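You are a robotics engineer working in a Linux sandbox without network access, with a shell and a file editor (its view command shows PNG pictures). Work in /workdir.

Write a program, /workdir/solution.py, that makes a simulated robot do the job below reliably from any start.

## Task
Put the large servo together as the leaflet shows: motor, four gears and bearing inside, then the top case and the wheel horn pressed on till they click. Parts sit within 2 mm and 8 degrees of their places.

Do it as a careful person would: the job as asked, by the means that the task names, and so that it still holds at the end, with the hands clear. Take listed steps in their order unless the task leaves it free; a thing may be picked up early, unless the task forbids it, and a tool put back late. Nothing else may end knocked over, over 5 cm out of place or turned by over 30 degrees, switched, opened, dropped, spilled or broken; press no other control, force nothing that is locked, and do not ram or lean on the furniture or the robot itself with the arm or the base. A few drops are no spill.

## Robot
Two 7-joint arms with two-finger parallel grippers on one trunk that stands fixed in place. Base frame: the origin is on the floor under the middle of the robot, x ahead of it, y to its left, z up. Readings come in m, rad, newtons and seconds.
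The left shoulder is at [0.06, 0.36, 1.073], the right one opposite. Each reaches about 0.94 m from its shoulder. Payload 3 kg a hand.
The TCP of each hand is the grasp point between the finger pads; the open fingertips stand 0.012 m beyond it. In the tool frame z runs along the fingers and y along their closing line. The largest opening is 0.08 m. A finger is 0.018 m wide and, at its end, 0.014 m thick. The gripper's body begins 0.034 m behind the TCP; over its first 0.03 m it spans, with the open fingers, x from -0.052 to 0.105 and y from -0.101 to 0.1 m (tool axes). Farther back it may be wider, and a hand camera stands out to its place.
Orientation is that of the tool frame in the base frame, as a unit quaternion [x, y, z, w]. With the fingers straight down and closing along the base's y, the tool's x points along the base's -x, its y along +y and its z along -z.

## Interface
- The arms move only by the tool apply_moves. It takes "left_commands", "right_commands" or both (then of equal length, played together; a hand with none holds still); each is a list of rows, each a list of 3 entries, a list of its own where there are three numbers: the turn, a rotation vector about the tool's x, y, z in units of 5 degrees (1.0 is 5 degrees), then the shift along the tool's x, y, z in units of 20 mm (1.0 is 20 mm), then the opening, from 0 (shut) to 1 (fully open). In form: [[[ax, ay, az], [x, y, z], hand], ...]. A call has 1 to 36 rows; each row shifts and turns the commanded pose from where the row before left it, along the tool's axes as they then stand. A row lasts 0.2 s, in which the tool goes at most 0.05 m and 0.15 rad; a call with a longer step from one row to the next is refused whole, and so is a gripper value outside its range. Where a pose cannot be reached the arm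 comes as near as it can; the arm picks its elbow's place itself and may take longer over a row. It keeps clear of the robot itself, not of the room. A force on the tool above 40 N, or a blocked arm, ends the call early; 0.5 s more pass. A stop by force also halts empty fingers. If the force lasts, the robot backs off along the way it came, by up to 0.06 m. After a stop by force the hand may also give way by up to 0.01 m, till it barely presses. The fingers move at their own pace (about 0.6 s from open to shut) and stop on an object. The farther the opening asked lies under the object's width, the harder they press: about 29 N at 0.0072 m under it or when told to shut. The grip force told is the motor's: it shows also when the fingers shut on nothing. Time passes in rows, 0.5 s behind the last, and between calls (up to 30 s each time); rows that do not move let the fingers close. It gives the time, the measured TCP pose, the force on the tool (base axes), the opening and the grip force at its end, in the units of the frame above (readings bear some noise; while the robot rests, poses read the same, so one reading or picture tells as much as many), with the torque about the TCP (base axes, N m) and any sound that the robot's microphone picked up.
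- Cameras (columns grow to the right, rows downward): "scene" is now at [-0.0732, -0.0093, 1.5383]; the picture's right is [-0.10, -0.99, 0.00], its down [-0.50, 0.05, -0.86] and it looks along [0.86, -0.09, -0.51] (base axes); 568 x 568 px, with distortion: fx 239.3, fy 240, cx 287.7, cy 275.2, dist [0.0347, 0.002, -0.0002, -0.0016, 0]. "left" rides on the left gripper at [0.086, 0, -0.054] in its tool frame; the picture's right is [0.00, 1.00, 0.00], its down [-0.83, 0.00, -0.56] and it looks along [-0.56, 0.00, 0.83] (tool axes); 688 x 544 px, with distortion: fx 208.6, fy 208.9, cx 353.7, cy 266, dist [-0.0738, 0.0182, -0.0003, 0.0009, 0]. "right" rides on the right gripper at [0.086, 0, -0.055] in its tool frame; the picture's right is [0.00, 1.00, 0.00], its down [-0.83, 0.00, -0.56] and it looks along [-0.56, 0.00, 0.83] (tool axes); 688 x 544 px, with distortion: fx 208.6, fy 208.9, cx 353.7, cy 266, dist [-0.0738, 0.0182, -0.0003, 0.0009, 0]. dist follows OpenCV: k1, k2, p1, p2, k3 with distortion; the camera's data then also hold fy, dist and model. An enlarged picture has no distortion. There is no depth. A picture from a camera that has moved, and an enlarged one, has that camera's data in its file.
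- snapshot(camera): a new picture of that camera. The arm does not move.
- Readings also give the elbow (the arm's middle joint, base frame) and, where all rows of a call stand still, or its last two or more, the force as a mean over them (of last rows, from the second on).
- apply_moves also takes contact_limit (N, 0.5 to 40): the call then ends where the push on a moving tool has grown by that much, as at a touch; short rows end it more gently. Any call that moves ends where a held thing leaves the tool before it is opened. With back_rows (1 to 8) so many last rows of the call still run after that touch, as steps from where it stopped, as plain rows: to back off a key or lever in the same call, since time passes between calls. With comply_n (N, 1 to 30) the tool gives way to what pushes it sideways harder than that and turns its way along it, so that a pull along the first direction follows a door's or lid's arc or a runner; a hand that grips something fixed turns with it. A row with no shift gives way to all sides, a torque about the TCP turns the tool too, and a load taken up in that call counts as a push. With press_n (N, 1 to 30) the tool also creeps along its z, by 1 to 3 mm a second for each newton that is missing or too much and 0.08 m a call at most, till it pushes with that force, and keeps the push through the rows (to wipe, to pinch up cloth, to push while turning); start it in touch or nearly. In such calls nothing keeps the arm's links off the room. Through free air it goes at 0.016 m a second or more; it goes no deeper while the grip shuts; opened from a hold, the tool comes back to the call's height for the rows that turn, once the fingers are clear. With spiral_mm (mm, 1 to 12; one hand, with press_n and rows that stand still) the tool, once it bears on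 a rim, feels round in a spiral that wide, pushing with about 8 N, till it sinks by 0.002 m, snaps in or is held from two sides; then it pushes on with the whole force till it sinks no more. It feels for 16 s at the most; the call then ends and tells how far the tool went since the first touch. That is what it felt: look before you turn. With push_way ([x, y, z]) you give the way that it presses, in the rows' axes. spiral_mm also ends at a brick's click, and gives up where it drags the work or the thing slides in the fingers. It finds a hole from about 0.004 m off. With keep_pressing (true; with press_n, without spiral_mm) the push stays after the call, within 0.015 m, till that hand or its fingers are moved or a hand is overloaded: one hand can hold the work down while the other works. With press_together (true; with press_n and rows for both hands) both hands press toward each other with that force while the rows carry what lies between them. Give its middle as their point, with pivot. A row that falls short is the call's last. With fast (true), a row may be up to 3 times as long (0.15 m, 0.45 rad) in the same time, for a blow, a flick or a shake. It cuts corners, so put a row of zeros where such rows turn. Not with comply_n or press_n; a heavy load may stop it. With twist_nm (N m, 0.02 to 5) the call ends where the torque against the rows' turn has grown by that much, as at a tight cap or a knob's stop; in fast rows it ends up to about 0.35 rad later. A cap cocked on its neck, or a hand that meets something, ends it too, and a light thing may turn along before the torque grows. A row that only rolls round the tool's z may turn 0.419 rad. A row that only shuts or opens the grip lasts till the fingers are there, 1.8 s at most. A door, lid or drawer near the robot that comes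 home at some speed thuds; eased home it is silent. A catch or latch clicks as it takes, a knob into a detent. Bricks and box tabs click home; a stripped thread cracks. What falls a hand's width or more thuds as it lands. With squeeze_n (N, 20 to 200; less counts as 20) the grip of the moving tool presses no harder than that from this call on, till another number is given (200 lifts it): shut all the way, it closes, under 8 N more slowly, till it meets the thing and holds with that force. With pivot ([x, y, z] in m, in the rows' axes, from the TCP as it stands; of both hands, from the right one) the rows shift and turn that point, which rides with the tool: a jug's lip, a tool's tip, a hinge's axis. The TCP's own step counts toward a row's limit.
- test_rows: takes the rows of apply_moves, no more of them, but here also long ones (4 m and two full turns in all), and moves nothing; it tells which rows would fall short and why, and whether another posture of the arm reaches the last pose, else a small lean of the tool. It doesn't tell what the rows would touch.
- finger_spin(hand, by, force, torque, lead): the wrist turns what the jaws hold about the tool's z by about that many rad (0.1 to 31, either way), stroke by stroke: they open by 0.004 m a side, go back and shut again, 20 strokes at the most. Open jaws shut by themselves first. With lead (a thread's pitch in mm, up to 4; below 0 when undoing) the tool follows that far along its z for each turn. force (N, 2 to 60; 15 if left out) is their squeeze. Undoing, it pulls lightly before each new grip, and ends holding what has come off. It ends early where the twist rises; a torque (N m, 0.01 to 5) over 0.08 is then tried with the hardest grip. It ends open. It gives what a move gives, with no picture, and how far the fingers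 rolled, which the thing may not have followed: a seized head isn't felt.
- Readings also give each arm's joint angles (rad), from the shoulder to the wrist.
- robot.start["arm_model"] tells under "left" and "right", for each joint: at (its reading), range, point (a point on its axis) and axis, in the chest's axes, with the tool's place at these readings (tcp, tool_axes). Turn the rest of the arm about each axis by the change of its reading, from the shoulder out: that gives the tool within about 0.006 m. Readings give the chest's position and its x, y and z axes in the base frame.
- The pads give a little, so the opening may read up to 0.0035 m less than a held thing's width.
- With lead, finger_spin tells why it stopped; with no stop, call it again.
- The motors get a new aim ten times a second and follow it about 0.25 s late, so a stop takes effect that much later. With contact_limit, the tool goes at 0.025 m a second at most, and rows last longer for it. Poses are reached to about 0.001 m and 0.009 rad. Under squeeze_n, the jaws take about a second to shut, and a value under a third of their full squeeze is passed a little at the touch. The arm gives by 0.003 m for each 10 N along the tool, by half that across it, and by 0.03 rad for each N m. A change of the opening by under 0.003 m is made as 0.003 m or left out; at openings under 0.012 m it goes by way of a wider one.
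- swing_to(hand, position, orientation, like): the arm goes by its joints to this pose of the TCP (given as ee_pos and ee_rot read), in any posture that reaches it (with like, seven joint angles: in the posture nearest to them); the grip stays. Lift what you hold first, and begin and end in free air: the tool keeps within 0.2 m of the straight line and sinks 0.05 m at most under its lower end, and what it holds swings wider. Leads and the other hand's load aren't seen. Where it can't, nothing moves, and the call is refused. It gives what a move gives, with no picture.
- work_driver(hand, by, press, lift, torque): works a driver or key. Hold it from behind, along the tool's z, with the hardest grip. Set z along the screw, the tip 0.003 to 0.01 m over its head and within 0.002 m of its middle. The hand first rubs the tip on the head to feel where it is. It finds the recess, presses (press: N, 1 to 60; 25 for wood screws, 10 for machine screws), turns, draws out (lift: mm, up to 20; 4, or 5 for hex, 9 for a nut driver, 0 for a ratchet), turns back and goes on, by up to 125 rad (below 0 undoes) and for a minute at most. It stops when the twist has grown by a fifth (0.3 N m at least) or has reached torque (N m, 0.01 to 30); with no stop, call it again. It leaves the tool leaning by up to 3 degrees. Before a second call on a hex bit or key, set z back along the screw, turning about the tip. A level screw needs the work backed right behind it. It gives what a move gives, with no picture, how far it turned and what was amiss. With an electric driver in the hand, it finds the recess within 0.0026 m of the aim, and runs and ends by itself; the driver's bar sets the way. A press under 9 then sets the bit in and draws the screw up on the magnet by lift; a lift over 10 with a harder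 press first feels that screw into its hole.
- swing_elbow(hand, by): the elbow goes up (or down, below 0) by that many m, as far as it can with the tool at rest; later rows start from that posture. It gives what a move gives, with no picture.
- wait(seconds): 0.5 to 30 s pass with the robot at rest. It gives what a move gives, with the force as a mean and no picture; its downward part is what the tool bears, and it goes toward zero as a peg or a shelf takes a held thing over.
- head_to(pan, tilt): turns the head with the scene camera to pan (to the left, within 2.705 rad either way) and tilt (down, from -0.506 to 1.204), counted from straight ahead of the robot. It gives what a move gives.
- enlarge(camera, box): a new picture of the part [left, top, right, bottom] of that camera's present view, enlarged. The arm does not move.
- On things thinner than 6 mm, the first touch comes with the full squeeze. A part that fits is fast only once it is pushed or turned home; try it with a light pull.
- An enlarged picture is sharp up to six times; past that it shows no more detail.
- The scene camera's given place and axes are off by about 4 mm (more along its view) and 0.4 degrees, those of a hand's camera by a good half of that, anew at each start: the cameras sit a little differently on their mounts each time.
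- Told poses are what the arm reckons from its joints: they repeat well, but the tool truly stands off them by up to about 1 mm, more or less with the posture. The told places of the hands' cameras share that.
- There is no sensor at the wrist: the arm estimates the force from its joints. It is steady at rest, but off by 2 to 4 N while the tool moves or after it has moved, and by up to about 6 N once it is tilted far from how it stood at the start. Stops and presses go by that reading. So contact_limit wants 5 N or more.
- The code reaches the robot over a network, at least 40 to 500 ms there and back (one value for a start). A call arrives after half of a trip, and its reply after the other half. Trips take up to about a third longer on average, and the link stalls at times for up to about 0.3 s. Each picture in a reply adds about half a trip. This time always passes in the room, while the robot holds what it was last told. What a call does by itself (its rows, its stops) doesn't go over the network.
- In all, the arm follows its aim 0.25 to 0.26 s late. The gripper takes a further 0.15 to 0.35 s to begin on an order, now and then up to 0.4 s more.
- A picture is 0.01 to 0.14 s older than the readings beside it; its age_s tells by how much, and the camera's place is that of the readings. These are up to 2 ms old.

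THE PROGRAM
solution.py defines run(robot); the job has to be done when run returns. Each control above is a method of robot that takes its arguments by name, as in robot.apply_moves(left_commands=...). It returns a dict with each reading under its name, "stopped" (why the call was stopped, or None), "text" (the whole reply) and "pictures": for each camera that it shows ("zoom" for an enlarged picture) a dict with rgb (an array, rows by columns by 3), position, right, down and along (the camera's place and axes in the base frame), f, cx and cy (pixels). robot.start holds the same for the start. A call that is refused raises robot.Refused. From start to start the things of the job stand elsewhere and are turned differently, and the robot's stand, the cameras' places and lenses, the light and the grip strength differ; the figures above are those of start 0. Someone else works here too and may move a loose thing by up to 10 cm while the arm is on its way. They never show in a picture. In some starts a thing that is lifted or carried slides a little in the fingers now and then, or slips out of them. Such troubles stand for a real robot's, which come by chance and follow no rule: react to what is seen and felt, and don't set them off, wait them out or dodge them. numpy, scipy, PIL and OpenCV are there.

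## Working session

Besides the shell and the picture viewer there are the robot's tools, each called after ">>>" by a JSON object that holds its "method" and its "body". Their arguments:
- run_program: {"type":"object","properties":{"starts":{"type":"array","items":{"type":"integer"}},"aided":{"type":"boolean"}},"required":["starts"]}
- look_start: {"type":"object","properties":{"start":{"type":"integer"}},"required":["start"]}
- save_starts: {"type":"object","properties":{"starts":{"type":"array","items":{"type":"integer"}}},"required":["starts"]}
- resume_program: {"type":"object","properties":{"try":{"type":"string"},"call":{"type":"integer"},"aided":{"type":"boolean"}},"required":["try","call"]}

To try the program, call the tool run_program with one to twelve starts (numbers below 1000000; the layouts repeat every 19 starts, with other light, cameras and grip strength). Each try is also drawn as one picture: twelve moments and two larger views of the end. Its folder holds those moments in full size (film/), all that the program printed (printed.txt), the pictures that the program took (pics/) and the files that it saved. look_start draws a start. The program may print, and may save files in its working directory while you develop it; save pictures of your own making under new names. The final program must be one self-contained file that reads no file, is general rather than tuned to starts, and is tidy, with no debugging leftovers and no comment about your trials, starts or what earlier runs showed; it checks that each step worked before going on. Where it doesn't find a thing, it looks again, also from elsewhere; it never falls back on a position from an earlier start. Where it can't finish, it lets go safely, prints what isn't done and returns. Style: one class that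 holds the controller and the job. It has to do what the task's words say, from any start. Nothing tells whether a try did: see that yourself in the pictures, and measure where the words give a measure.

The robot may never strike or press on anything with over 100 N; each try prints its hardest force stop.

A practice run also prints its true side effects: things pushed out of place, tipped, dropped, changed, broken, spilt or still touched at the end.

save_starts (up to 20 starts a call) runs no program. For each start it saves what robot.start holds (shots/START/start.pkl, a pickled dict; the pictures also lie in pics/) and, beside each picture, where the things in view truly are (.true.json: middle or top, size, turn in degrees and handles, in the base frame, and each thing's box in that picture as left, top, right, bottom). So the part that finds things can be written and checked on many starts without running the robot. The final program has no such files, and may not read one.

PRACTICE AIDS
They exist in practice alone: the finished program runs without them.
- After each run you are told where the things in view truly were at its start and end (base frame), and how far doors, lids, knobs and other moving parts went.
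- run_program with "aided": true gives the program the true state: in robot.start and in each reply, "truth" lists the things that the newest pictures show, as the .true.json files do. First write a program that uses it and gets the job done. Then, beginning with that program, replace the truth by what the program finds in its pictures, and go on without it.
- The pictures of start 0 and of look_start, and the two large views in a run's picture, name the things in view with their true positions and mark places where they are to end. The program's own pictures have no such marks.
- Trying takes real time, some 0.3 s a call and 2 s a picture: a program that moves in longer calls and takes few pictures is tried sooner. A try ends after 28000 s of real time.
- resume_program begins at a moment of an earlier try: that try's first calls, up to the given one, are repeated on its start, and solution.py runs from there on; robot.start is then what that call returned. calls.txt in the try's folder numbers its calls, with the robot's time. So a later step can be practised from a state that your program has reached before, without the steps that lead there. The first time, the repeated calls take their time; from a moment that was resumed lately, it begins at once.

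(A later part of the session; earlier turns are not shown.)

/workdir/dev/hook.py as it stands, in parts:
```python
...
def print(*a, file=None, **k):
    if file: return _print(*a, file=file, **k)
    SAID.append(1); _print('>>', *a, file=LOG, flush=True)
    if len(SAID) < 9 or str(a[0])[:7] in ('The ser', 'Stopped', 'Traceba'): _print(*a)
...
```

>>> {"method": "run_program", "body": {"starts": [100,101,102,103,104,105]}}

```text
start 100: the program ran to its end; ended at 460 s after 273 calls; force stops 0; side effects: none; picture: runs/027_start100/film.png
truly, at the start (base frame, m): servo motor middle [0.627, 0.083, 0.767], turned 154.0 degrees; nylon gear middle [0.815, 0.225, 0.766], turned -90.0 degrees; brass gear middle [0.705, 0.14, 0.766], turned -90.0 degrees; alloy gear middle [0.815, 0.135, 0.767], turned -90.0 degrees; output gear middle [0.705, 0.23, 0.774], turned -90.0 degrees; ball bearing middle [0.705, -0.105, 0.764], turned -90.0 degrees; servo top case middle [0.819, -0.167, 0.77], turned -72.0 degrees; wheel horn middle [0.716, -0.275, 0.759], turned -63.0 degrees; folded teal t-shirt middle [0.688, -0.435, 0.771], turned -89.0 degrees; gear grease jar middle [0.64, 0.37, 0.769], turned -90.0 degrees; lower servo case middle [0.775, 0.01, 0.783], turned -90.0 degrees; folded teal t-shirt middle [0.697, -0.442, 0.75], turned -91.0 degrees; servo building board middle [0.755, 0.01, 0.754], turned -90.0 degrees; canopy polish bottle middle [0.715, 0.37, 0.789], turned -90.0 degrees; bearing oil bottle middle [0.79, 0.37, 0.78], turned -90.0 degrees
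truly, at the end (base frame, m): servo motor middle [0.775, 0.031, 0.775], turned -177.0 degrees; nylon gear middle [0.775, 0.014, 0.791], turned -160.0 degrees; brass gear middle [0.775, -0.007, 0.797], turned -125.0 degrees; alloy gear middle [0.775, 0.014, 0.803], turned -160.0 degrees; output gear middle [0.775, -0.007, 0.817], turned -172.0 degrees; ball bearing middle [0.775, -0.007, 0.814], turned -59.0 degrees; servo top case middle [0.775, 0.01, 0.804], turned -90.0 degrees; wheel horn middle [0.775, -0.007, 0.83], turned 46.0 degrees; gear grease jar middle [0.64, 0.37, 0.769], turned -90.0 degrees; folded teal t-shirt middle [0.688, -0.435, 0.771], turned -89.0 degrees; canopy polish bottle middle [0.715, 0.37, 0.789], turned -90.0 degrees; folded teal t-shirt middle [0.697, -0.442, 0.75], turned -91.0 degrees; red towel middle [0.73, 0.537, 0.763], its own corners [[0.682, 0.52, 0.745], [0.672, 0.455, 0.746], [0.792, 0.552, 0.745], [0.777, 0.639, 0.752]], 21% lying open; bearing oil bottle middle [0.79, 0.37, 0.78], turned -90.0 degrees; caddy middle [0.745, 0.535, 0.756], turned -90.0 degrees
The servo is assembled.

start 101: the program ran to its end; ended at 520 s after 285 calls; force stops 0; side effects: none; picture: runs/027_start101/film.png
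truly, at the start (base frame, m): servo motor middle [0.754, 0.215, 0.767], turned -93.0 degrees; nylon gear middle [0.815, 0.225, 0.766], turned -90.0 degrees; brass gear middle [0.705, 0.14, 0.766], turned -90.0 degrees; alloy gear middle [0.815, 0.135, 0.767], turned -90.0 degrees; output gear middle [0.705, 0.23, 0.774], turned -90.0 degrees; ball bearing middle [0.705, -0.105, 0.764], turned -90.0 degrees; servo top case middle [0.612, -0.228, 0.77], turned -80.0 degrees; wheel horn middle [0.76, -0.251, 0.759], turned 135.0 degrees; canopy polish bottle middle [0.715, 0.37, 0.789], turned -90.0 degrees; gear grease jar middle [0.64, 0.37, 0.769], turned -90.0 degrees; bearing oil bottle middle [0.79, 0.37, 0.78], turned -90.0 degrees; red towel middle [0.73, 0.537, 0.763], its own corners [[0.682, 0.52, 0.745], [0.672, 0.455, 0.746], [0.792, 0.552, 0.745], [0.777, 0.639, 0.752]], 21% lying open; lower servo case middle [0.775, 0.01, 0.783], turned -90.0 degrees; servo building board middle [0.755, 0.01, 0.754], turned -90.0 degrees; caddy middle [0.745, 0.535, 0.756], turned -90.0 degrees; folded teal t-shirt middle [0.688, -0.435, 0.771], turned -89.0 degrees
truly, at the end (base frame, m): servo motor middle [0.775, 0.03, 0.775], turned 177.0 degrees; nylon gear middle [0.776, 0.013, 0.791], turned -160.0 degrees; brass gear middle [0.776, -0.007, 0.797], turned -129.0 degrees; alloy gear middle [0.776, 0.014, 0.803], turned -161.0 degrees; output gear middle [0.776, -0.008, 0.817], turned -147.0 degrees; ball bearing middle [0.776, -0.008, 0.814], turned -58.0 degrees; servo top case middle [0.776, 0.01, 0.804], turned -90.0 degrees; wheel horn middle [0.776, -0.008, 0.83], turned -135.0 degrees; gear grease jar middle [0.64, 0.37, 0.769], turned -90.0 degrees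; folded teal t-shirt middle [0.688, -0.435, 0.771], turned -89.0 degrees; canopy polish bottle middle [0.715, 0.37, 0.789], turned -90.0 degrees; folded teal t-shirt middle [0.697, -0.442, 0.75], turned -91.0 degrees; red towel middle [0.73, 0.537, 0.763], its own corners [[0.682, 0.52, 0.745], [0.672, 0.455, 0.746], [0.792, 0.552, 0.745], [0.777, 0.639, 0.752]], 21% lying open; bearing oil bottle middle [0.79, 0.37, 0.78], turned -90.0 degrees; caddy middle [0.745, 0.535, 0.756], turned -90.0 degrees
The servo is assembled.

start 102: the program ran to its end; ended at 1049 s after 458 calls; force stops 0; side effects: none; picture: runs/027_start102/film.png
truly, at the start (base frame, m): servo motor middle [0.858, -0.159, 0.767], turned 132.0 degrees; nylon gear middle [0.815, 0.225, 0.766], turned -90.0 degrees; brass gear middle [0.705, 0.14, 0.766], turned -90.0 degrees; alloy gear middle [0.815, 0.135, 0.767], turned -90.0 degrees; output gear middle [0.705, 0.23, 0.774], turned -90.0 degrees; ball bearing middle [0.705, -0.105, 0.764], turned -90.0 degrees; servo top case middle [0.631, -0.214, 0.77], turned 160.0 degrees; wheel horn middle [0.762, -0.276, 0.759], turned -141.0 degrees; gear grease jar middle [0.64, 0.37, 0.769], turned -90.0 degrees; canopy polish bottle middle [0.715, 0.37, 0.789], turned -90.0 degrees; bearing oil bottle middle [0.79, 0.37, 0.78], turned -90.0 degrees; lower servo case middle [0.775, 0.01, 0.783], turned -90.0 degrees; servo building board middle [0.755, 0.01, 0.754], turned -90.0 degrees; folded teal t-shirt middle [0.688, -0.435, 0.771], turned -89.0 degrees; red towel middle [0.73, 0.537, 0.763], its own corners [[0.682, 0.52, 0.745], [0.672, 0.455, 0.746], [0.792, 0.552, 0.745], [0.777, 0.639, 0.752]], 21% lying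 open; folded teal t-shirt middle [0.697, -0.442, 0.75], turned -91.0 degrees
truly, at the end (base frame, m): servo motor middle [0.775, 0.031, 0.775], turned -157.0 degrees; nylon gear middle [0.776, 0.014, 0.791], turned -160.0 degrees; brass gear middle [0.776, -0.007, 0.797], turned -126.0 degrees; alloy gear middle [0.776, 0.014, 0.803], turned -149.0 degrees; output gear middle [0.775, -0.007, 0.817], turned 131.0 degrees; ball bearing middle [0.776, -0.006, 0.814], turned -60.0 degrees; servo top case middle [0.776, 0.01, 0.804], turned -90.0 degrees; wheel horn middle [0.775, -0.007, 0.83], turned -46.0 degrees; gear grease jar middle [0.64, 0.37, 0.769], turned -90.0 degrees; folded teal t-shirt middle [0.688, -0.435, 0.771], turned -89.0 degrees; canopy polish bottle middle [0.715, 0.37, 0.789], turned -90.0 degrees; folded teal t-shirt middle [0.697, -0.442, 0.75], turned -91.0 degrees; red towel middle [0.73, 0.537, 0.763], its own corners [[0.682, 0.52, 0.745], [0.672, 0.455, 0.746], [0.792, 0.552, 0.745], [0.777, 0.639, 0.752]], 21% lying open; bearing oil bottle middle [0.79, 0.37, 0.78], turned -90.0 degrees; caddy middle [0.745, 0.535, 0.756], turned -90.0 degrees
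The servo is assembled.

start 103: the program ran to its end; ended at 447 s after 281 calls; force stops 0; side effects: none; picture: runs/027_start103/film.png
truly, at the start (base frame, m): servo motor middle [0.697, -0.015, 0.767], turned -57.0 degrees; nylon gear middle [0.815, 0.225, 0.766], turned -90.0 degrees; brass gear middle [0.705, 0.14, 0.766], turned -90.0 degrees; alloy gear middle [0.815, 0.135, 0.767], turned -90.0 degrees; output gear middle [0.705, 0.23, 0.774], turned -90.0 degrees; ball bearing middle [0.705, -0.105, 0.764], turned -90.0 degrees; servo top case middle [0.813, -0.249, 0.77], turned -25.0 degrees; wheel horn middle [0.614, -0.192, 0.759], turned -38.0 degrees; canopy polish bottle middle [0.715, 0.37, 0.789], turned -90.0 degrees; gear grease jar middle [0.64, 0.37, 0.769], turned -90.0 degrees; bearing oil bottle middle [0.79, 0.37, 0.78], turned -90.0 degrees; folded teal t-shirt middle [0.688, -0.435, 0.771], turned -89.0 degrees; folded teal t-shirt middle [0.697, -0.442, 0.75], turned -91.0 degrees; lower servo case middle [0.775, 0.01, 0.783], turned -90.0 degrees; servo building board middle [0.755, 0.01, 0.754], turned -90.0 degrees; red towel middle [0.73, 0.537, 0.763], its own corners [[0.682, 0.52, 0.745], [0.672, 0.455, 0.746], [0.792, 0.552, 0.745], [0.777, 0.639, 0.752]], 21% lying open
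truly, at the end (base frame, m): servo motor middle [0.776, 0.031, 0.775], turned -17.0 degrees; nylon gear middle [0.776, 0.014, 0.791], turned -160.0 degrees; brass gear middle [0.776, -0.007, 0.797], turned -128.0 degrees; alloy gear middle [0.776, 0.014, 0.803], turned -160.0 degrees; output gear middle [0.776, -0.007, 0.817], turned -178.0 degrees; ball bearing middle [0.776, -0.007, 0.814], turned -60.0 degrees; servo top case middle [0.775, 0.01, 0.804], turned -90.0 degrees; wheel horn middle [0.776, -0.007, 0.83], turned -44.0 degrees; gear grease jar middle [0.64, 0.37, 0.769], turned -90.0 degrees; folded teal t-shirt middle [0.688, -0.435, 0.771], turned -89.0 degrees; canopy polish bottle middle [0.715, 0.37, 0.789], turned -90.0 degrees; folded teal t-shirt middle [0.697, -0.442, 0.75], turned -91.0 degrees; red towel middle [0.73, 0.537, 0.763], its own corners [[0.682, 0.52, 0.745], [0.672, 0.455, 0.746], [0.792, 0.552, 0.745], [0.777, 0.639, 0.752]], 21% lying open; bearing oil bottle middle [0.79, 0.37, 0.78], turned -90.0 degrees; caddy middle [0.745, 0.535, 0.756], turned -90.0 degrees
The servo is assembled.

start 104: the program ran to its end; ended at 394 s after 251 calls; force stops 0; side effects: none; picture: runs/027_start104/film.png
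truly, at the start (base frame, m): servo motor middle [0.639, 0.08, 0.767], turned -155.0 degrees; nylon gear middle [0.815, 0.225, 0.766], turned -90.0 degrees; brass gear middle [0.705, 0.14, 0.766], turned -90.0 degrees; alloy gear middle [0.815, 0.135, 0.767], turned -90.0 degrees; output gear middle [0.705, 0.23, 0.774], turned -90.0 degrees; ball bearing middle [0.705, -0.105, 0.764], turned -90.0 degrees; servo top case middle [0.692, -0.279, 0.77], turned -180.0 degrees; wheel horn middle [0.804, -0.252, 0.759], turned -23.0 degrees; gear grease jar middle [0.64, 0.37, 0.769], turned -90.0 degrees; canopy polish bottle middle [0.715, 0.37, 0.789], turned -90.0 degrees; bearing oil bottle middle [0.79, 0.37, 0.78], turned -90.0 degrees; red towel middle [0.73, 0.537, 0.763], its own corners [[0.682, 0.52, 0.745], [0.672, 0.455, 0.746], [0.792, 0.552, 0.745], [0.777, 0.639, 0.752]], 21% lying open; folded teal t-shirt middle [0.688, -0.435, 0.771], turned -89.0 degrees; lower servo case middle [0.775, 0.01, 0.783], turned -90.0 degrees; servo building board middle [0.755, 0.01, 0.754], turned -90.0 degrees; caddy middle [0.745, 0.535, 0.756], turned -90.0 degrees
truly, at the end (base frame, m): servo motor middle [0.776, 0.03, 0.775], turned -117.0 degrees; nylon gear middle [0.776, 0.013, 0.791], turned -160.0 degrees; brass gear middle [0.775, -0.007, 0.797], turned -129.0 degrees; alloy gear middle [0.776, 0.013, 0.803], turned -158.0 degrees; output gear middle [0.775, -0.007, 0.817], turned -179.0 degrees; ball bearing middle [0.776, -0.007, 0.814], turned -60.0 degrees; servo top case middle [0.776, 0.01, 0.804], turned -90.0 degrees; wheel horn middle [0.775, -0.007, 0.83], turned 90.0 degrees; gear grease jar middle [0.64, 0.37, 0.769], turned -90.0 degrees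; folded teal t-shirt middle [0.688, -0.435, 0.771], turned -89.0 degrees; canopy polish bottle middle [0.715, 0.37, 0.789], turned -90.0 degrees; folded teal t-shirt middle [0.697, -0.442, 0.75], turned -91.0 degrees; red towel middle [0.73, 0.537, 0.763], its own corners [[0.682, 0.52, 0.745], [0.672, 0.455, 0.746], [0.792, 0.552, 0.745], [0.777, 0.639, 0.752]], 21% lying open; bearing oil bottle middle [0.79, 0.37, 0.78], turned -90.0 degrees; caddy middle [0.745, 0.535, 0.756], turned -90.0 degrees
The servo is assembled.

start 105: the program ran to its end; ended at 473 s after 284 calls; force stops 0; side effects: none; picture: runs/027_start105/film.png
truly, at the start (base frame, m): servo motor middle [0.888, -0.127, 0.767], turned 108.0 degrees; nylon gear middle [0.815, 0.225, 0.766], turned -90.0 degrees; brass gear middle [0.705, 0.14, 0.766], turned -90.0 degrees; alloy gear middle [0.815, 0.135, 0.767], turned -90.0 degrees; output gear middle [0.705, 0.23, 0.774], turned -90.0 degrees; ball bearing middle [0.705, -0.105, 0.764], turned -90.0 degrees; servo top case middle [0.827, -0.264, 0.77], turned -17.0 degrees; wheel horn middle [0.825, -0.179, 0.759], turned 133.0 degrees; folded teal t-shirt middle [0.688, -0.435, 0.771], turned -89.0 degrees; folded teal t-shirt middle [0.697, -0.442, 0.75], turned -91.0 degrees; gear grease jar middle [0.64, 0.37, 0.769], turned -90.0 degrees; canopy polish bottle middle [0.715, 0.37, 0.789], turned -90.0 degrees
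truly, at the end (base frame, m): nylon gear middle [0.776, 0.014, 0.791], turned -160.0 degrees; brass gear middle [0.775, -0.007, 0.797], turned -129.0 degrees; alloy gear middle [0.776, 0.014, 0.803], turned -160.0 degrees; output gear middle [0.775, -0.007, 0.817], turned -178.0 degrees; ball bearing middle [0.776, -0.007, 0.814], turned -60.0 degrees; servo top case middle [0.776, 0.01, 0.804], turned -90.0 degrees; wheel horn middle [0.775, -0.007, 0.83], turned 135.0 degrees; gear grease jar middle [0.64, 0.37, 0.769], turned -90.0 degrees; folded teal t-shirt middle [0.688, -0.435, 0.771], turned -89.0 degrees; canopy polish bottle middle [0.715, 0.37, 0.789], turned -90.0 degrees; folded teal t-shirt middle [0.697, -0.442, 0.75], turned -91.0 degrees; red towel middle [0.73, 0.537, 0.763], its own corners [[0.682, 0.52, 0.745], [0.672, 0.455, 0.746], [0.792, 0.552, 0.745], [0.777, 0.639, 0.752]], 21% lying open; bearing oil bottle middle [0.79, 0.37, 0.78], turned -90.0 degrees; caddy middle [0.745, 0.535, 0.756], turned -90.0 degrees
The servo is assembled.
```

View /workdir/runs/027_start105/film.png

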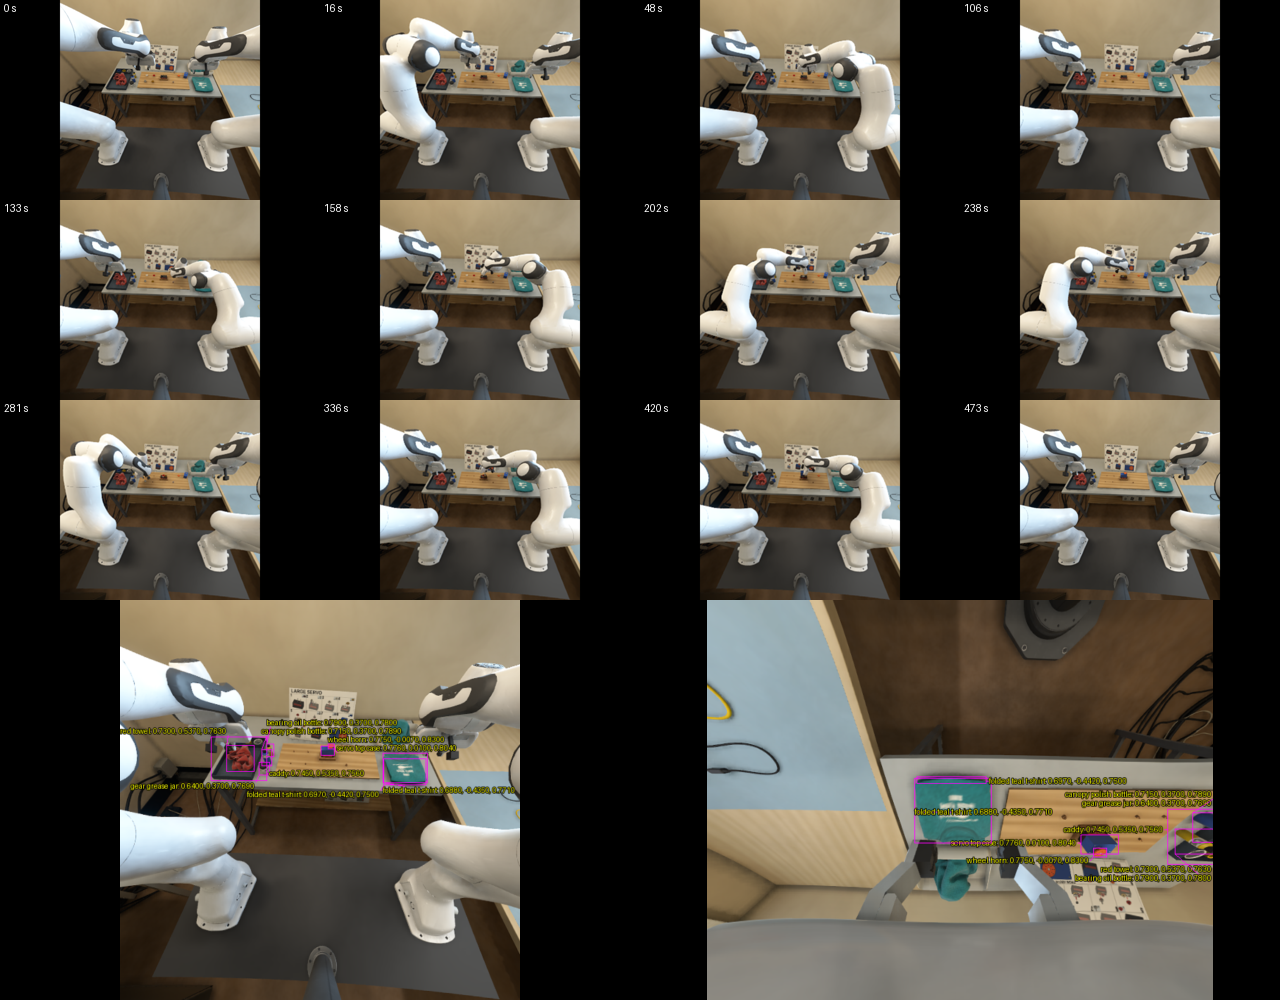

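```bash
cd /workdir/runs; ls 027_start105/pics | wc -l; ls 027_start105/pics | head -30; ls 027_start102/pics | wc -l; awk '{print $4}' 027_start102/calls.txt | sort | uniq -c; head -5 027_start102/calls.txt; cat 027_start102/printed.txt
```

```text
170
000_left.json
000_left.png
000_right.json
000_right.png
000_scene.json
000_scene.png
005_zoom.json
005_zoom.png
008_zoom.json
008_zoom.png
012_zoom.json
012_zoom.png
014_zoom.json
014_zoom.png
016_zoom.json
016_zoom.png
019_zoom.json
019_zoom.png
024_zoom.json
024_zoom.png
027_zoom.json
027_zoom.png
031_zoom.json
031_zoom.png
033_zoom.json
033_zoom.png
035_zoom.json
035_zoom.png
038_zoom.json
038_zoom.png
258
    206 apply_moves
    126 enlarge
    126 wait
1 2.1 s apply_moves
2 4.2 s apply_moves
3 5.4 s wait
4 5.6 s enlarge
5 7.6 s apply_moves
The servo is assembled.
```

```bash
cd /workdir/dev; cat > sheet.py <<'EOF'
import sys, glob, cv2, numpy as np, os
run, a, b = sys.argv[1], int(sys.argv[2]), int(sys.argv[3]); size = int(sys.argv[4]) if len(sys.argv) > 4 else 200
fs = [f for f in sorted(glob.glob(f'/workdir/runs/{run}/pics/*_zoom.png')) if a <= int(os.path.basename(f).split('_')[0]) <= b]
tiles = []
for f in fs:
    im = cv2.resize(cv2.imread(f), (size, size), interpolation=cv2.INTER_AREA)
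    cv2.putText(im, os.path.basename(f).split('_')[0], (3, 14), 0, 0.5, (0, 255, 255), 1); tiles.append(im)
n = 1400 // size
while len(tiles) % n: tiles.append(np.zeros_like(tiles[0]))
cv2.imwrite('/tmp/a.png', np.vstack([np.hstack(tiles[i:i + n]) for i in range(0, len(tiles), n)]))
print(len(fs))
EOF
python sheet.py 027_start105 44 125 200
```

```text
20
```

View /tmp/a.png

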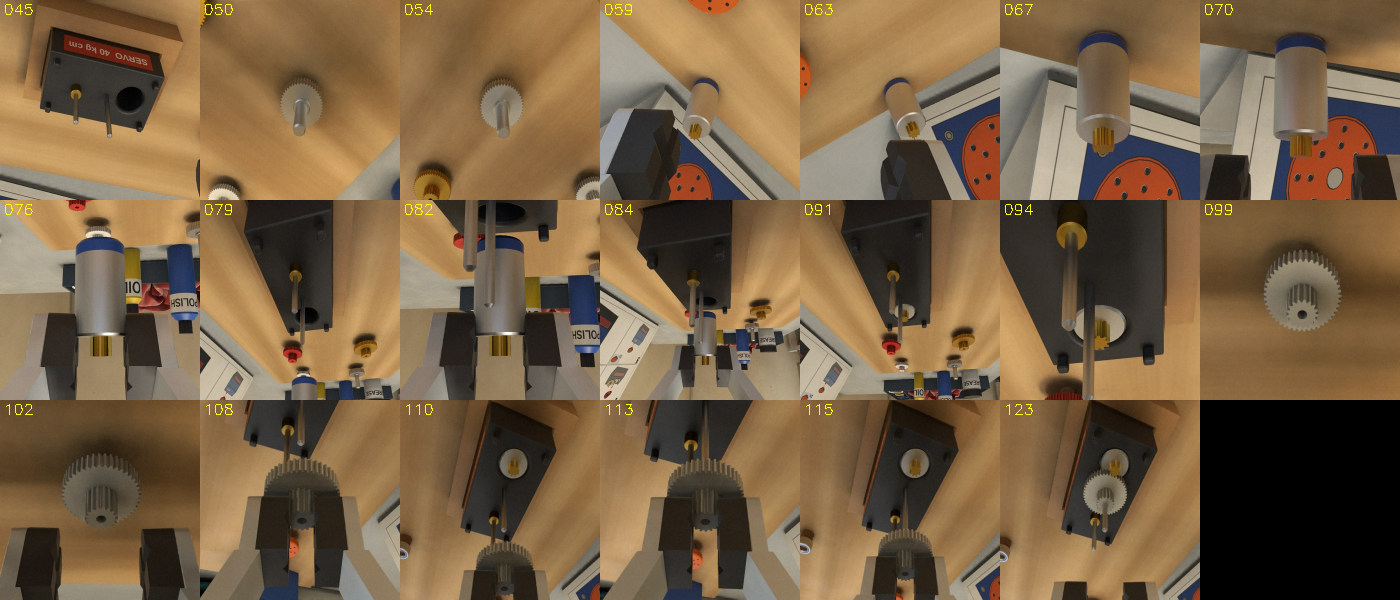

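```bash
cd /workdir/dev; python sheet.py 027_start102 44 460 127
```

```text
105
```

View /tmp/a.png

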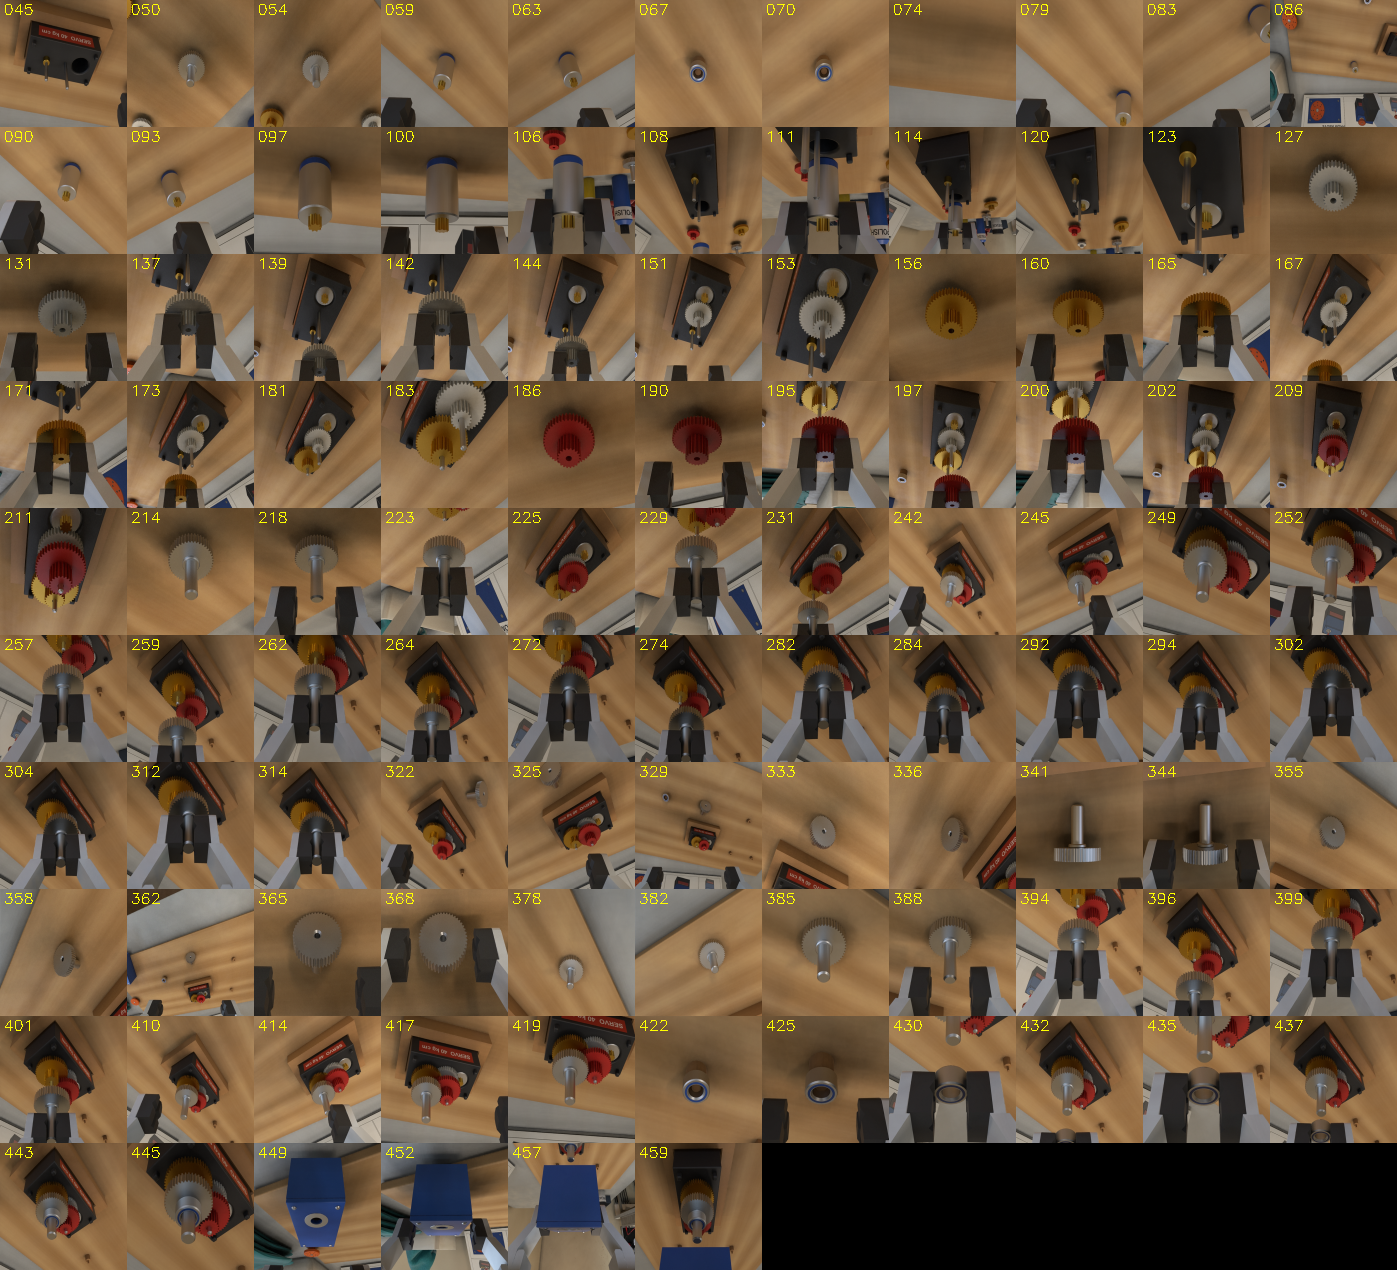

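```bash
cd /workdir/dev; python sheet.py 027_start102 222 285 350; sed -n 205,315p ../runs/027_start102/calls.txt | tr '\n' ';' | sed 's/apply_moves/mv/g; s/enlarge/EN/g; s/ s / /g'; cat ../runs/027_start102/pics/229_zoom.json
```

```text
16
205 388.9 mv;206 390.8 mv;207 392.7 mv;208 397.0 mv;209 401.6 mv;210 402.8 wait;211 403.0 EN;212 406.9 mv;213 408.1 wait;214 408.3 EN;215 441.5 mv;216 442.8 wait;217 443.0 EN;218 445.8 mv;219 447.1 wait;220 447.2 EN;221 449.1 mv;222 450.6 mv;223 452.7 mv;224 453.9 wait;225 454.1 EN;226 455.8 wait;227 456.1 EN;228 458.2 mv;229 459.5 wait;230 459.6 EN;231 461.4 wait;232 461.6 EN;233 463.5 mv;234 465.1 mv;235 482.4 mv;236 483.6 mv;237 484.7 mv;238 485.9 wait;239 486.1 EN;240 487.8 wait;241 488.1 EN;242 490.1 mv;243 491.8 mv;244 509.2 mv;245 510.1 mv;246 511.0 mv;247 512.3 wait;248 512.5 EN;249 514.2 wait;250 514.5 EN;251 516.1 mv;252 518.3 mv;253 535.6 mv;254 536.8 mv;255 537.8 mv;256 539.0 wait;257 539.2 EN;258 540.9 wait;259 541.1 EN;260 542.8 mv;261 544.5 mv;262 561.8 mv;263 562.9 mv;264 563.8 mv;265 565.1 wait;266 565.3 EN;267 566.9 wait;268 567.1 EN;269 568.7 mv;270 570.0 mv;271 587.4 mv;272 588.4 mv;273 589.4 mv;274 590.6 wait;275 590.8 EN;276 592.5 wait;277 592.7 EN;278 594.3 mv;279 595.9 mv;280 602.2 mv;281 603.8 mv;282 605.7 mv;283 607.5 mv;284 608.6 wait;285 608.9 EN;286 612.7 mv;287 613.9 wait;288 614.2 EN;289 646.9 mv;290 648.1 wait;291 648.3 EN;292 653.1 mv;293 657.9 mv;294 659.1 wait;295 659.4 EN;296 663.2 mv;297 664.5 wait;298 664.8 EN;299 698.8 mv;300 706.1 mv;301 707.3 wait;302 707.5 EN;303 710.4 mv;304 711.6 wait;305 711.8 EN;306 713.8 mv;307 715.3 mv;308 718.9 mv;309 722.1 mv;310 724.6 mv;311 726.5 mv;312 733.2 mv;313 737.6 mv;314 738.9 wait;315 739.1 EN;{"position": [0.7134, 0.0656, 0.8763], "right": [0.7697, 0.6384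, 0.0042], "down": [0.4203, -0.5118, 0.7494], "along": [0.4805, -0.575, -0.6622], "f": 835.1, "cx": 330.6, "cy": 11.9, "age_s": 0.051}
```

View /tmp/a.png

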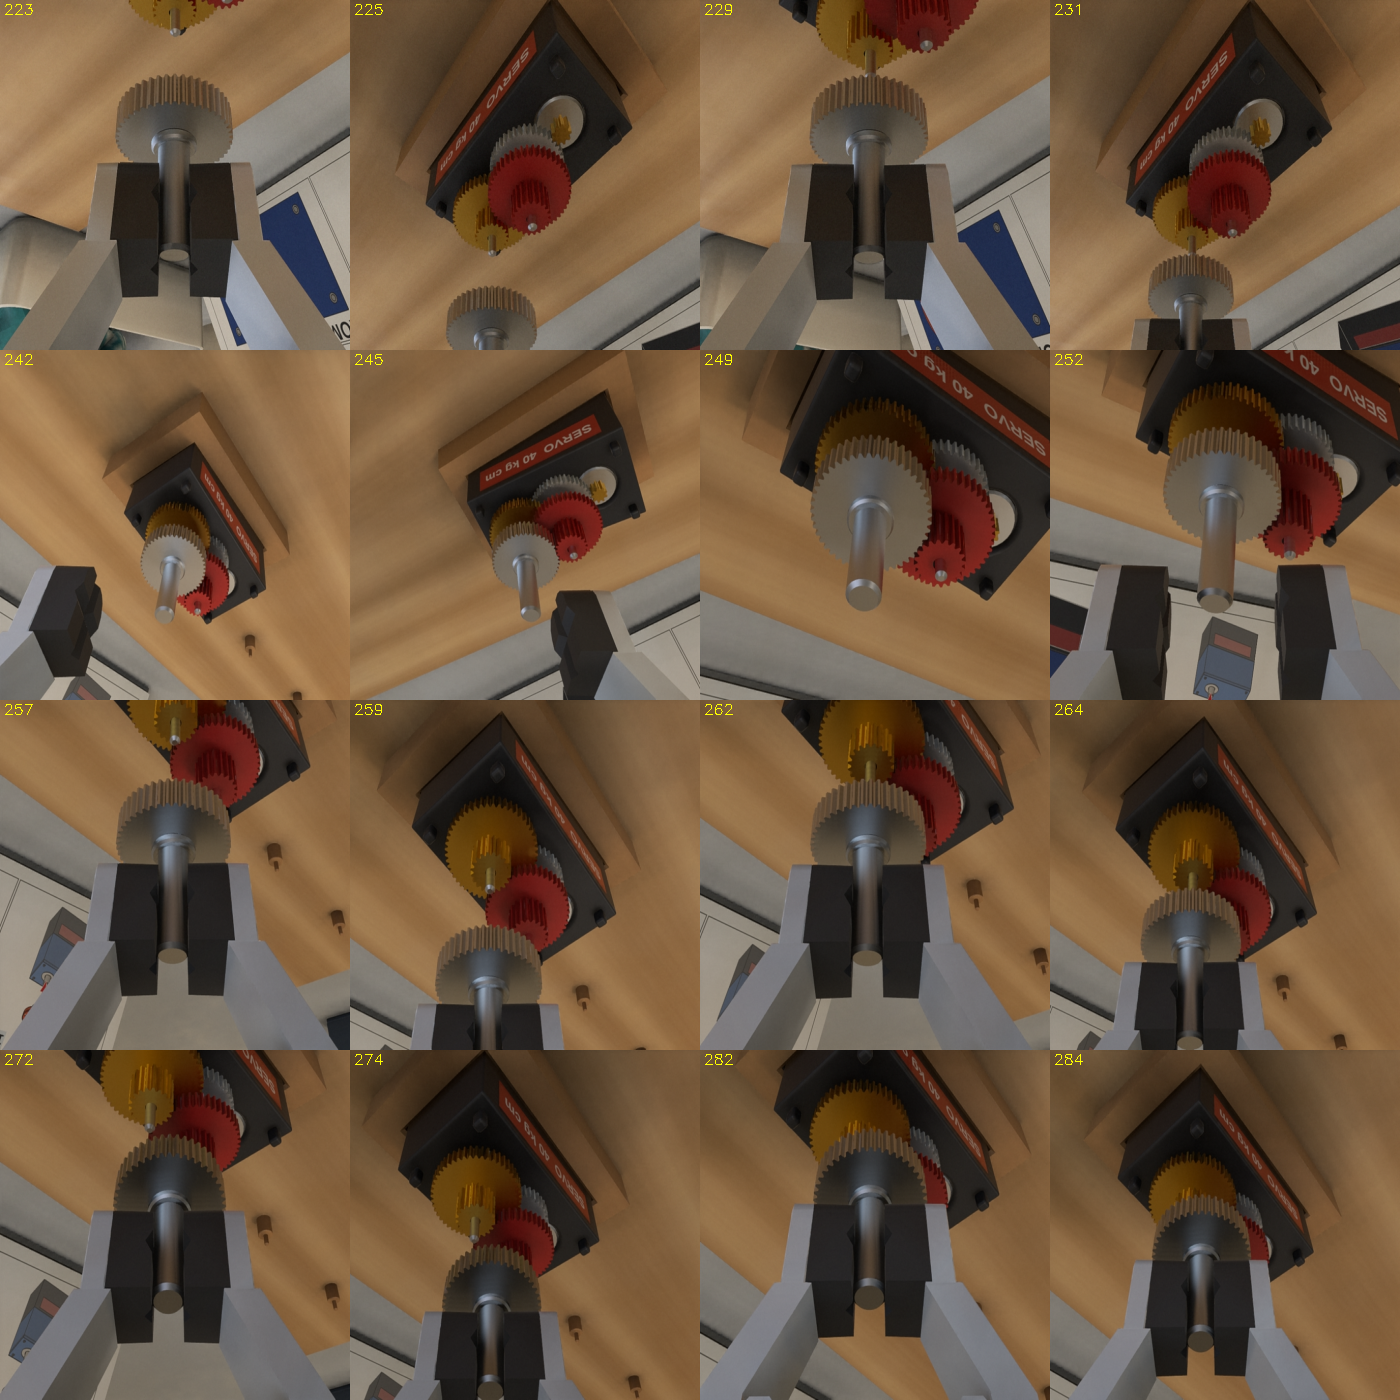

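```bash
cd /workdir/dev; cat > cmap.py <<'EOF'
import sys, glob, os
run = sys.argv[1]; a, b = int(sys.argv[2]), int(sys.argv[3])
pics = [os.path.basename(f).split('_')[0] for f in sorted(glob.glob(f'/workdir/runs/{run}/pics/*_zoom.png'))]
k = 0; last = 0; out = []
for l in open(f'/workdir/runs/{run}/calls.txt'):
    n, t, _, what = l.split()[:4]; n = int(n); t = float(t)
    s = f'{n}:{t - last:.1f}' if what == 'apply_moves' else ''
    if what == 'enlarge': s = f'[{pics[k]}]'; k += 1
    last = t
    if a <= n <= b and s: out.append(s)
print(' '.join(out))
EOF
python cmap.py 027_start102 185 400; for s in 100 101 103 104 105; do echo; echo $s; python cmap.py 027_start$s 60 400 | tr ' ' '\n' | awk -F: '/\[/{p=$0} NF==2 && $2>6 {printf "%s %s  ", p, $0}'; done
```

```text
[214] 187:2.7 [218] 190:1.6 191:1.8 192:5.5 [223] [225] 197:2.3 [229] [231] 202:1.9 203:1.8 204:17.5 205:1.0 206:1.9 207:1.9 208:4.3 209:4.6 [242] 212:3.9 [245] 215:33.2 [249] 218:2.8 [252] 221:1.9 222:1.5 223:2.1 [257] [259] 228:2.1 [262] [264] 233:1.9 234:1.6 235:17.3 236:1.2 237:1.1 [272] [274] 242:2.0 243:1.7 244:17.4 245:0.9 246:0.9 [282] [284] 251:1.6 252:2.2 253:17.3 254:1.2 255:1.0 [292] [294] 260:1.7 261:1.7 262:17.3 263:1.1 264:0.9 [302] [304] 269:1.6 270:1.3 271:17.4 272:1.0 273:1.0 [312] [314] 278:1.6 279:1.6 280:6.3 281:1.6 282:1.9 283:1.8 [322] 286:3.8 [325] 289:32.7 [329] 292:4.8 293:4.8 [333] 296:3.8 [336] 299:34.0 300:7.3 [341] 303:2.9 [344] 306:2.0 307:1.5 308:3.6 309:3.2 310:2.5 311:1.9 312:6.7 313:4.4 [355] 316:4.6 [358] 319:32.6 [362] 322:3.9 [365] 325:2.7 [368] 328:1.6 329:1.8 330:6.4 331:2.8 332:1.7 333:1.9 334:5.1 335:4.3 [378] 338:3.9 [382] 341:33.2 [385] 344:2.6 [388] 347:1.6 348:1.7 349:3.5 [394] [396] 354:2.4 [399] [401] 359:1.7 360:1.9 361:17.5 362:0.9 363:1.9 364:2.0 365:1.6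 [410] 368:3.9 [414] 371:3.1 [417] [419] 376:3.1 [422] 379:2.5 [425] 382:1.6 383:1.7 384:4.0 [430] [432] 389:2.0 [435] [437] 394:1.8 395:2.5 396:2.1 397:1.9 [443]

100
[210] 185:17.6  [269] 246:7.1  
101
[136] 118:7.9  [196] 169:31.7  [216] 189:17.5  [271] 240:6.5  
103
[261] 229:10.1  
104
[233] 207:6.9  [246] 224:7.1  [260] 232:6.1  
105
[261] 231:10.4  
```

```bash
cd /workdir/runs; for f in 0[12]*/log.txt; do grep -B2 -A4 SPIRAL $f | grep -v "^--" | grep -E "SPIRAL|slide_in|stop" | cut -c1-260 | sed "s|^|${f%%/*} |"; done | tail -75
```

```text
020_start6  326.7   SPIRAL stopped in row 3 (left hand): it sank and bears again, or is held from two sides; the commanded pose is now the measured one stopped in row 3 (left hand): it sank and bears again, or is held from two sides; the commanded pose is now the measure
020_start6  326.7   stop stopped in row 3 (left hand): it sank and bears again, or is held from two sides; the comm short  [0.3 2.1 1. ]
020_start6  326.7 slide_in output gear short 0.10147851021656606 (0.0s)
021_start1  191.0   stop stopped in row 5 (right hand): the force on the tool changed by as much as was asked; the  short [ -0.56   0.06 -11.64] [ 0.1 -0.1 -1.1]
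021_start1  209.2   SPIRAL None head pan, tilt: [-0.082, 0.887]
021_start1  210.1 slide_in motor short -3.1570670795318847 (0.0s)
022_start1  479.4   stop stopped in row 5 (left hand): the force on the tool changed by as much as was asked; the c short [ -0.41   0.04 -19.73] [-1.7  1.7  2.7]
022_start1  482.6   SPIRAL stopped in row 3 (left hand): it sank and bears again, or is held from two sides; the commanded pose is now the measured one stopped in row 3 (left hand): it sank and bears again, or is held from two sides; the commanded pose is now the measure
022_start1  482.6   stop stopped in row 3 (left hand): it sank and bears again, or is held from two sides; the comm short  [-1.4  3.7  2.1]
022_start1  482.6 slide_in brass gear short -0.07093004123782976 (0.0s)
022_start7  678.9   stop stopped in row 5 (left hand): the force on the tool changed by as much as was asked; the c short [ -0.27   0.15 -19.27] [-1.2  0.7 -1.6]
022_start7  687.2   SPIRAL stopped in row 3 (left hand): it sank and bears again, or is held from two sides; the commanded pose is now the measured one stopped in row 3 (left hand): it sank and bears again, or is held from two sides; the commanded pose is now the measure
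022_start7  687.2   stop stopped in row 3 (left hand): it sank and bears again, or is held from two sides; the comm short  [-0.7  0.2 -3. ]
022_start7  687.2 slide_in brass gear short 0.3736256954393866 (0.0s)
023_start15  693.5   stop stopped in row 5 (right hand): the force on the tool changed by as much as was asked; the  short [ -0.03   1.04 -17.33] [ 2.2 -0.6 -0.3]
023_start15  700.1   SPIRAL stopped in row 3 (right hand): it sank and bears again, or is held from two sides; the commanded pose is now the measured one stopped in row 3 (right hand): it sank and bears again, or is held from two sides; the commanded pose is now the measu
023_start15  700.1   stop stopped in row 3 (right hand): it sank and bears again, or is held from two sides; the com short  [2.8 0.9 0.6]
023_start15  700.1 slide_in alloy gear short 0.5292583145861727 (0.0s)
023_start15  804.5   stop stopped in row 5 (left hand): the force on the tool changed by as much as was asked; the c short [-0.04 -0.16 -7.23] [ 0.5  0.4 -0.7]
023_start15  822.0   SPIRAL None head pan, tilt: [0.017, 0.855]
023_start15  823.0 slide_in output gear short 1.2257908137211189 (0.0s)
024_start19  232.4   stop stopped in row 5 (left hand): the force on the tool changed by as much as was asked; the c short [ -0.39  -0.16 -27.41] [-0.5  0.7  2.1]
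024_start19  240.4   SPIRAL stopped in row 3 (left hand): it sank and bears again, or is held from two sides; the commanded pose is now the measured one stopped in row 3 (left hand): it sank and bears again, or is held from two sides; the commanded pose is now the measure
024_start19  240.4   stop stopped in row 3 (left hand): it sank and bears again, or is held from two sides; the comm short  [0.6 0.4 1.5]
024_start19  240.4 slide_in nylon gear short 0.609958271393225 (0.0s)
024_start22  257.7   stop stopped in row 5 (left hand): the force on the tool changed by as much as was asked; the c short [ -0.04  -0.55 -18.19] [-2.1 -1.9 -0.2]
024_start22  265.9   SPIRAL stopped in row 3 (left hand): it sank and bears again, or is held from two sides; the commanded pose is now the measured one stopped in row 3 (left hand): it sank and bears again, or is held from two sides; the commanded pose is now the measure
024_start22  265.9   stop stopped in row 3 (left hand): it sank and bears again, or is held from two sides; the comm short  [-1.4 -0.6  2.3]
024_start22  265.9 slide_in brass gear short -0.40986871672259895 (0.0s)
024_start23  185.9   stop stopped in row 6 (left hand): the force on the tool changed by as much as was asked; the c short [ -0.52  -0.48 -28.51] [-1.4 -0.4 -1.7]
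024_start23  193.8   SPIRAL stopped in row 3 (left hand): it sank and bears again, or is held from two sides; the commanded pose is now the measured one stopped in row 3 (left hand): it sank and bears again, or is held from two sides; the commanded pose is now the measure
024_start23  193.8   stop stopped in row 3 (left hand): it sank and bears again, or is held from two sides; the comm short  [-0.3 -0.3  1.6]
024_start23  193.8 slide_in nylon gear short 0.3146946310507701 (0.0s)
024_start24  297.4   stop stopped in row 5 (right hand): the force on the tool changed by as much as was asked; the  short [ -0.4   -0.17 -11.89] [1.2 3.  5.1]
024_start24  308.3   SPIRAL stopped in row 3 (right hand): it sank and bears again, or is held from two sides; the commanded pose is now the measured one stopped in row 3 (right hand): it sank and bears again, or is held from two sides; the commanded pose is now the measu
024_start24  308.3   stop stopped in row 3 (right hand): it sank and bears again, or is held from two sides; the com short  [-1.4  2.2  5.5]
024_start24  308.3 slide_in motor short -6.212081250971323 (0.0s)
024_start24  347.7   stop stopped in row 5 (left hand): the force on the tool changed by as much as was asked; the c short [ -0.54  -0.13 -28.11] [-0.6 -0.6  2. ]
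024_start24  355.2   SPIRAL stopped in row 3 (left hand): it sank and bears again, or is held from two sides; the commanded pose is now the measured one stopped in row 3 (left hand): it sank and bears again, or is held from two sides; the commanded pose is now the measure
024_start24  355.2   stop stopped in row 3 (left hand): it sank and bears again, or is held from two sides; the comm short  [0.8 1.2 2.1]
024_start24  355.2 slide_in nylon gear short 0.7097856377519065 (0.0s)
024_start28  329.2   stop stopped in row 5 (left hand): the force on the tool changed by as much as was asked; the c short [-0.3  -0.43 -7.84] [-0.6 -0.6 -1.1]
024_start28  331.8   SPIRAL stopped in row 3 (left hand): it sank and bears again, or is held from two sides; the commanded pose is now the measured one stopped in row 3 (left hand): it sank and bears again, or is held from two sides; the commanded pose is now the measure
024_start28  331.8   stop stopped in row 3 (left hand): it sank and bears again, or is held from two sides; the comm short  [0.8 0.1 0.5]
024_start28  331.8 slide_in output gear short 0.6398326511325649 (0.0s)
024_start29  198.3   stop stopped in row 5 (left hand): the force on the tool changed by as much as was asked; the c short [ -0.32  -0.53 -19.72] [-1.5  1.2 -0.9]
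024_start29  201.4   SPIRAL stopped in row 3 (left hand): it sank and bears again, or is held from two sides; the commanded pose is now the measured one stopped in row 3 (left hand): it sank and bears again, or is held from two sides; the commanded pose is now the measure
024_start29  201.4   stop stopped in row 3 (left hand): it sank and bears again, or is held from two sides; the comm short  [-0.5  1.4  2.9]
024_start29  201.4 slide_in brass gear short 0.12142284770220613 (0.0s)
024_start29  234.0   stop stopped in row 5 (left hand): the force on the tool changed by as much as was asked; the c short [ -0.83  -0.93 -17.68] [-1.2 -0.3 -0.7]
024_start29  241.8   SPIRAL stopped in row 3 (left hand): it sank and bears again, or is held from two sides; the commanded pose is now the measured one stopped in row 3 (left hand): it sank and bears again, or is held from two sides; the commanded pose is now the measure
024_start29  241.8   stop stopped in row 3 (left hand): it sank and bears again, or is held from two sides; the comm short  [ 1.   0.3 -1.3]
024_start29  241.8 slide_in alloy gear short 1.4797578338377662 (0.0s)
024_start30  341.1   stop stopped in row 5 (left hand): the force on the tool changed by as much as was asked; the c short [ 0.31 -0.43 -6.37] [-1.9  1.2 -0.7]
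024_start30  358.8   SPIRAL None head pan, tilt: [-0.003, 0.817]
024_start30  360.0 slide_in output gear short 0.7650307735332262 (0.1s)
025_start20  377.9   stop stopped in row 5 (left hand): the force on the tool changed by as much as was asked; the c short [ -0.24  -0.37 -20.44] [-0.1  0.4 -0.2]
025_start20  381.3   SPIRAL stopped in row 3 (left hand): it sank and bears again, or is held from two sides; the commanded pose is now the measured one stopped in row 3 (left hand): it sank and bears again, or is held from two sides; the commanded pose is now the measure
025_start20  381.3   stop stopped in row 3 (left hand): it sank and bears again, or is held from two sides; the comm short  [ 0.1 -0.5  0.9]
025_start20  381.3 slide_in brass gear short 0.6359357605534797 (0.0s)
025_start20  487.5   stop stopped in row 5 (left hand): the force on the tool changed by as much as was asked; the c short [ 0.19  0.07 -6.89] [ 1.3 -0.9 -0.2]
025_start20  505.0   SPIRAL None head pan, tilt: [-0.058, 0.707]
025_start20  506.0 slide_in output gear short 2.092026346787293 (0.0s)
026_start22  210.0   stop stopped in row 5 (left hand): the force on the tool changed by as much as was asked; the c short [ -0.45  -0.32 -28.31] [-0.8 -0.2  2.4]
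026_start22  213.4   SPIRAL stopped in row 3 (left hand): it sank and bears again, or is held from two sides; the commanded pose is now the measured one stopped in row 3 (left hand): it sank and bears again, or is held from two sides; the commanded pose is now the measure
026_start22  213.4   stop stopped in row 3 (left hand): it sank and bears again, or is held from two sides; the comm short  [-2.  -0.7  2.8]
026_start22  213.4 slide_in nylon gear short -0.1879183368818076 (0.0s)
026_start22  249.6   stop stopped in row 5 (left hand): the force on the tool changed by as much as was asked; the c short [  0.07  -0.27 -19.12] [-1.2  0.1  1.1]
026_start22  252.6   SPIRAL stopped in row 3 (left hand): it sank and bears again, or is held from two sides; the commanded pose is now the measured one stopped in row 3 (left hand): it sank and bears again, or is held from two sides; the commanded pose is now the measure
026_start22  252.6   stop stopped in row 3 (left hand): it sank and bears again, or is held from two sides; the comm short  [-2.  -0.3  1.8]
026_start22  252.6 slide_in brass gear short 0.02210968189126561 (0.0s)
026_start22  286.9   stop stopped in row 5 (left hand): the force on the tool changed by as much as was asked; the c short [ -0.36   0.1  -17.42] [-1.1 -1.3  2.3]
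026_start22  290.0   SPIRAL stopped in row 3 (left hand): it sank and bears again, or is held from two sides; the commanded pose is now the measured one stopped in row 3 (left hand): it sank and bears again, or is held from two sides; the commanded pose is now the measure
026_start22  290.0   stop stopped in row 3 (left hand): it sank and bears again, or is held from two sides; the comm short  [-1.1 -0.1  3. ]
026_start22  290.0 slide_in alloy gear short -0.17572494109970194 (0.0s)
```

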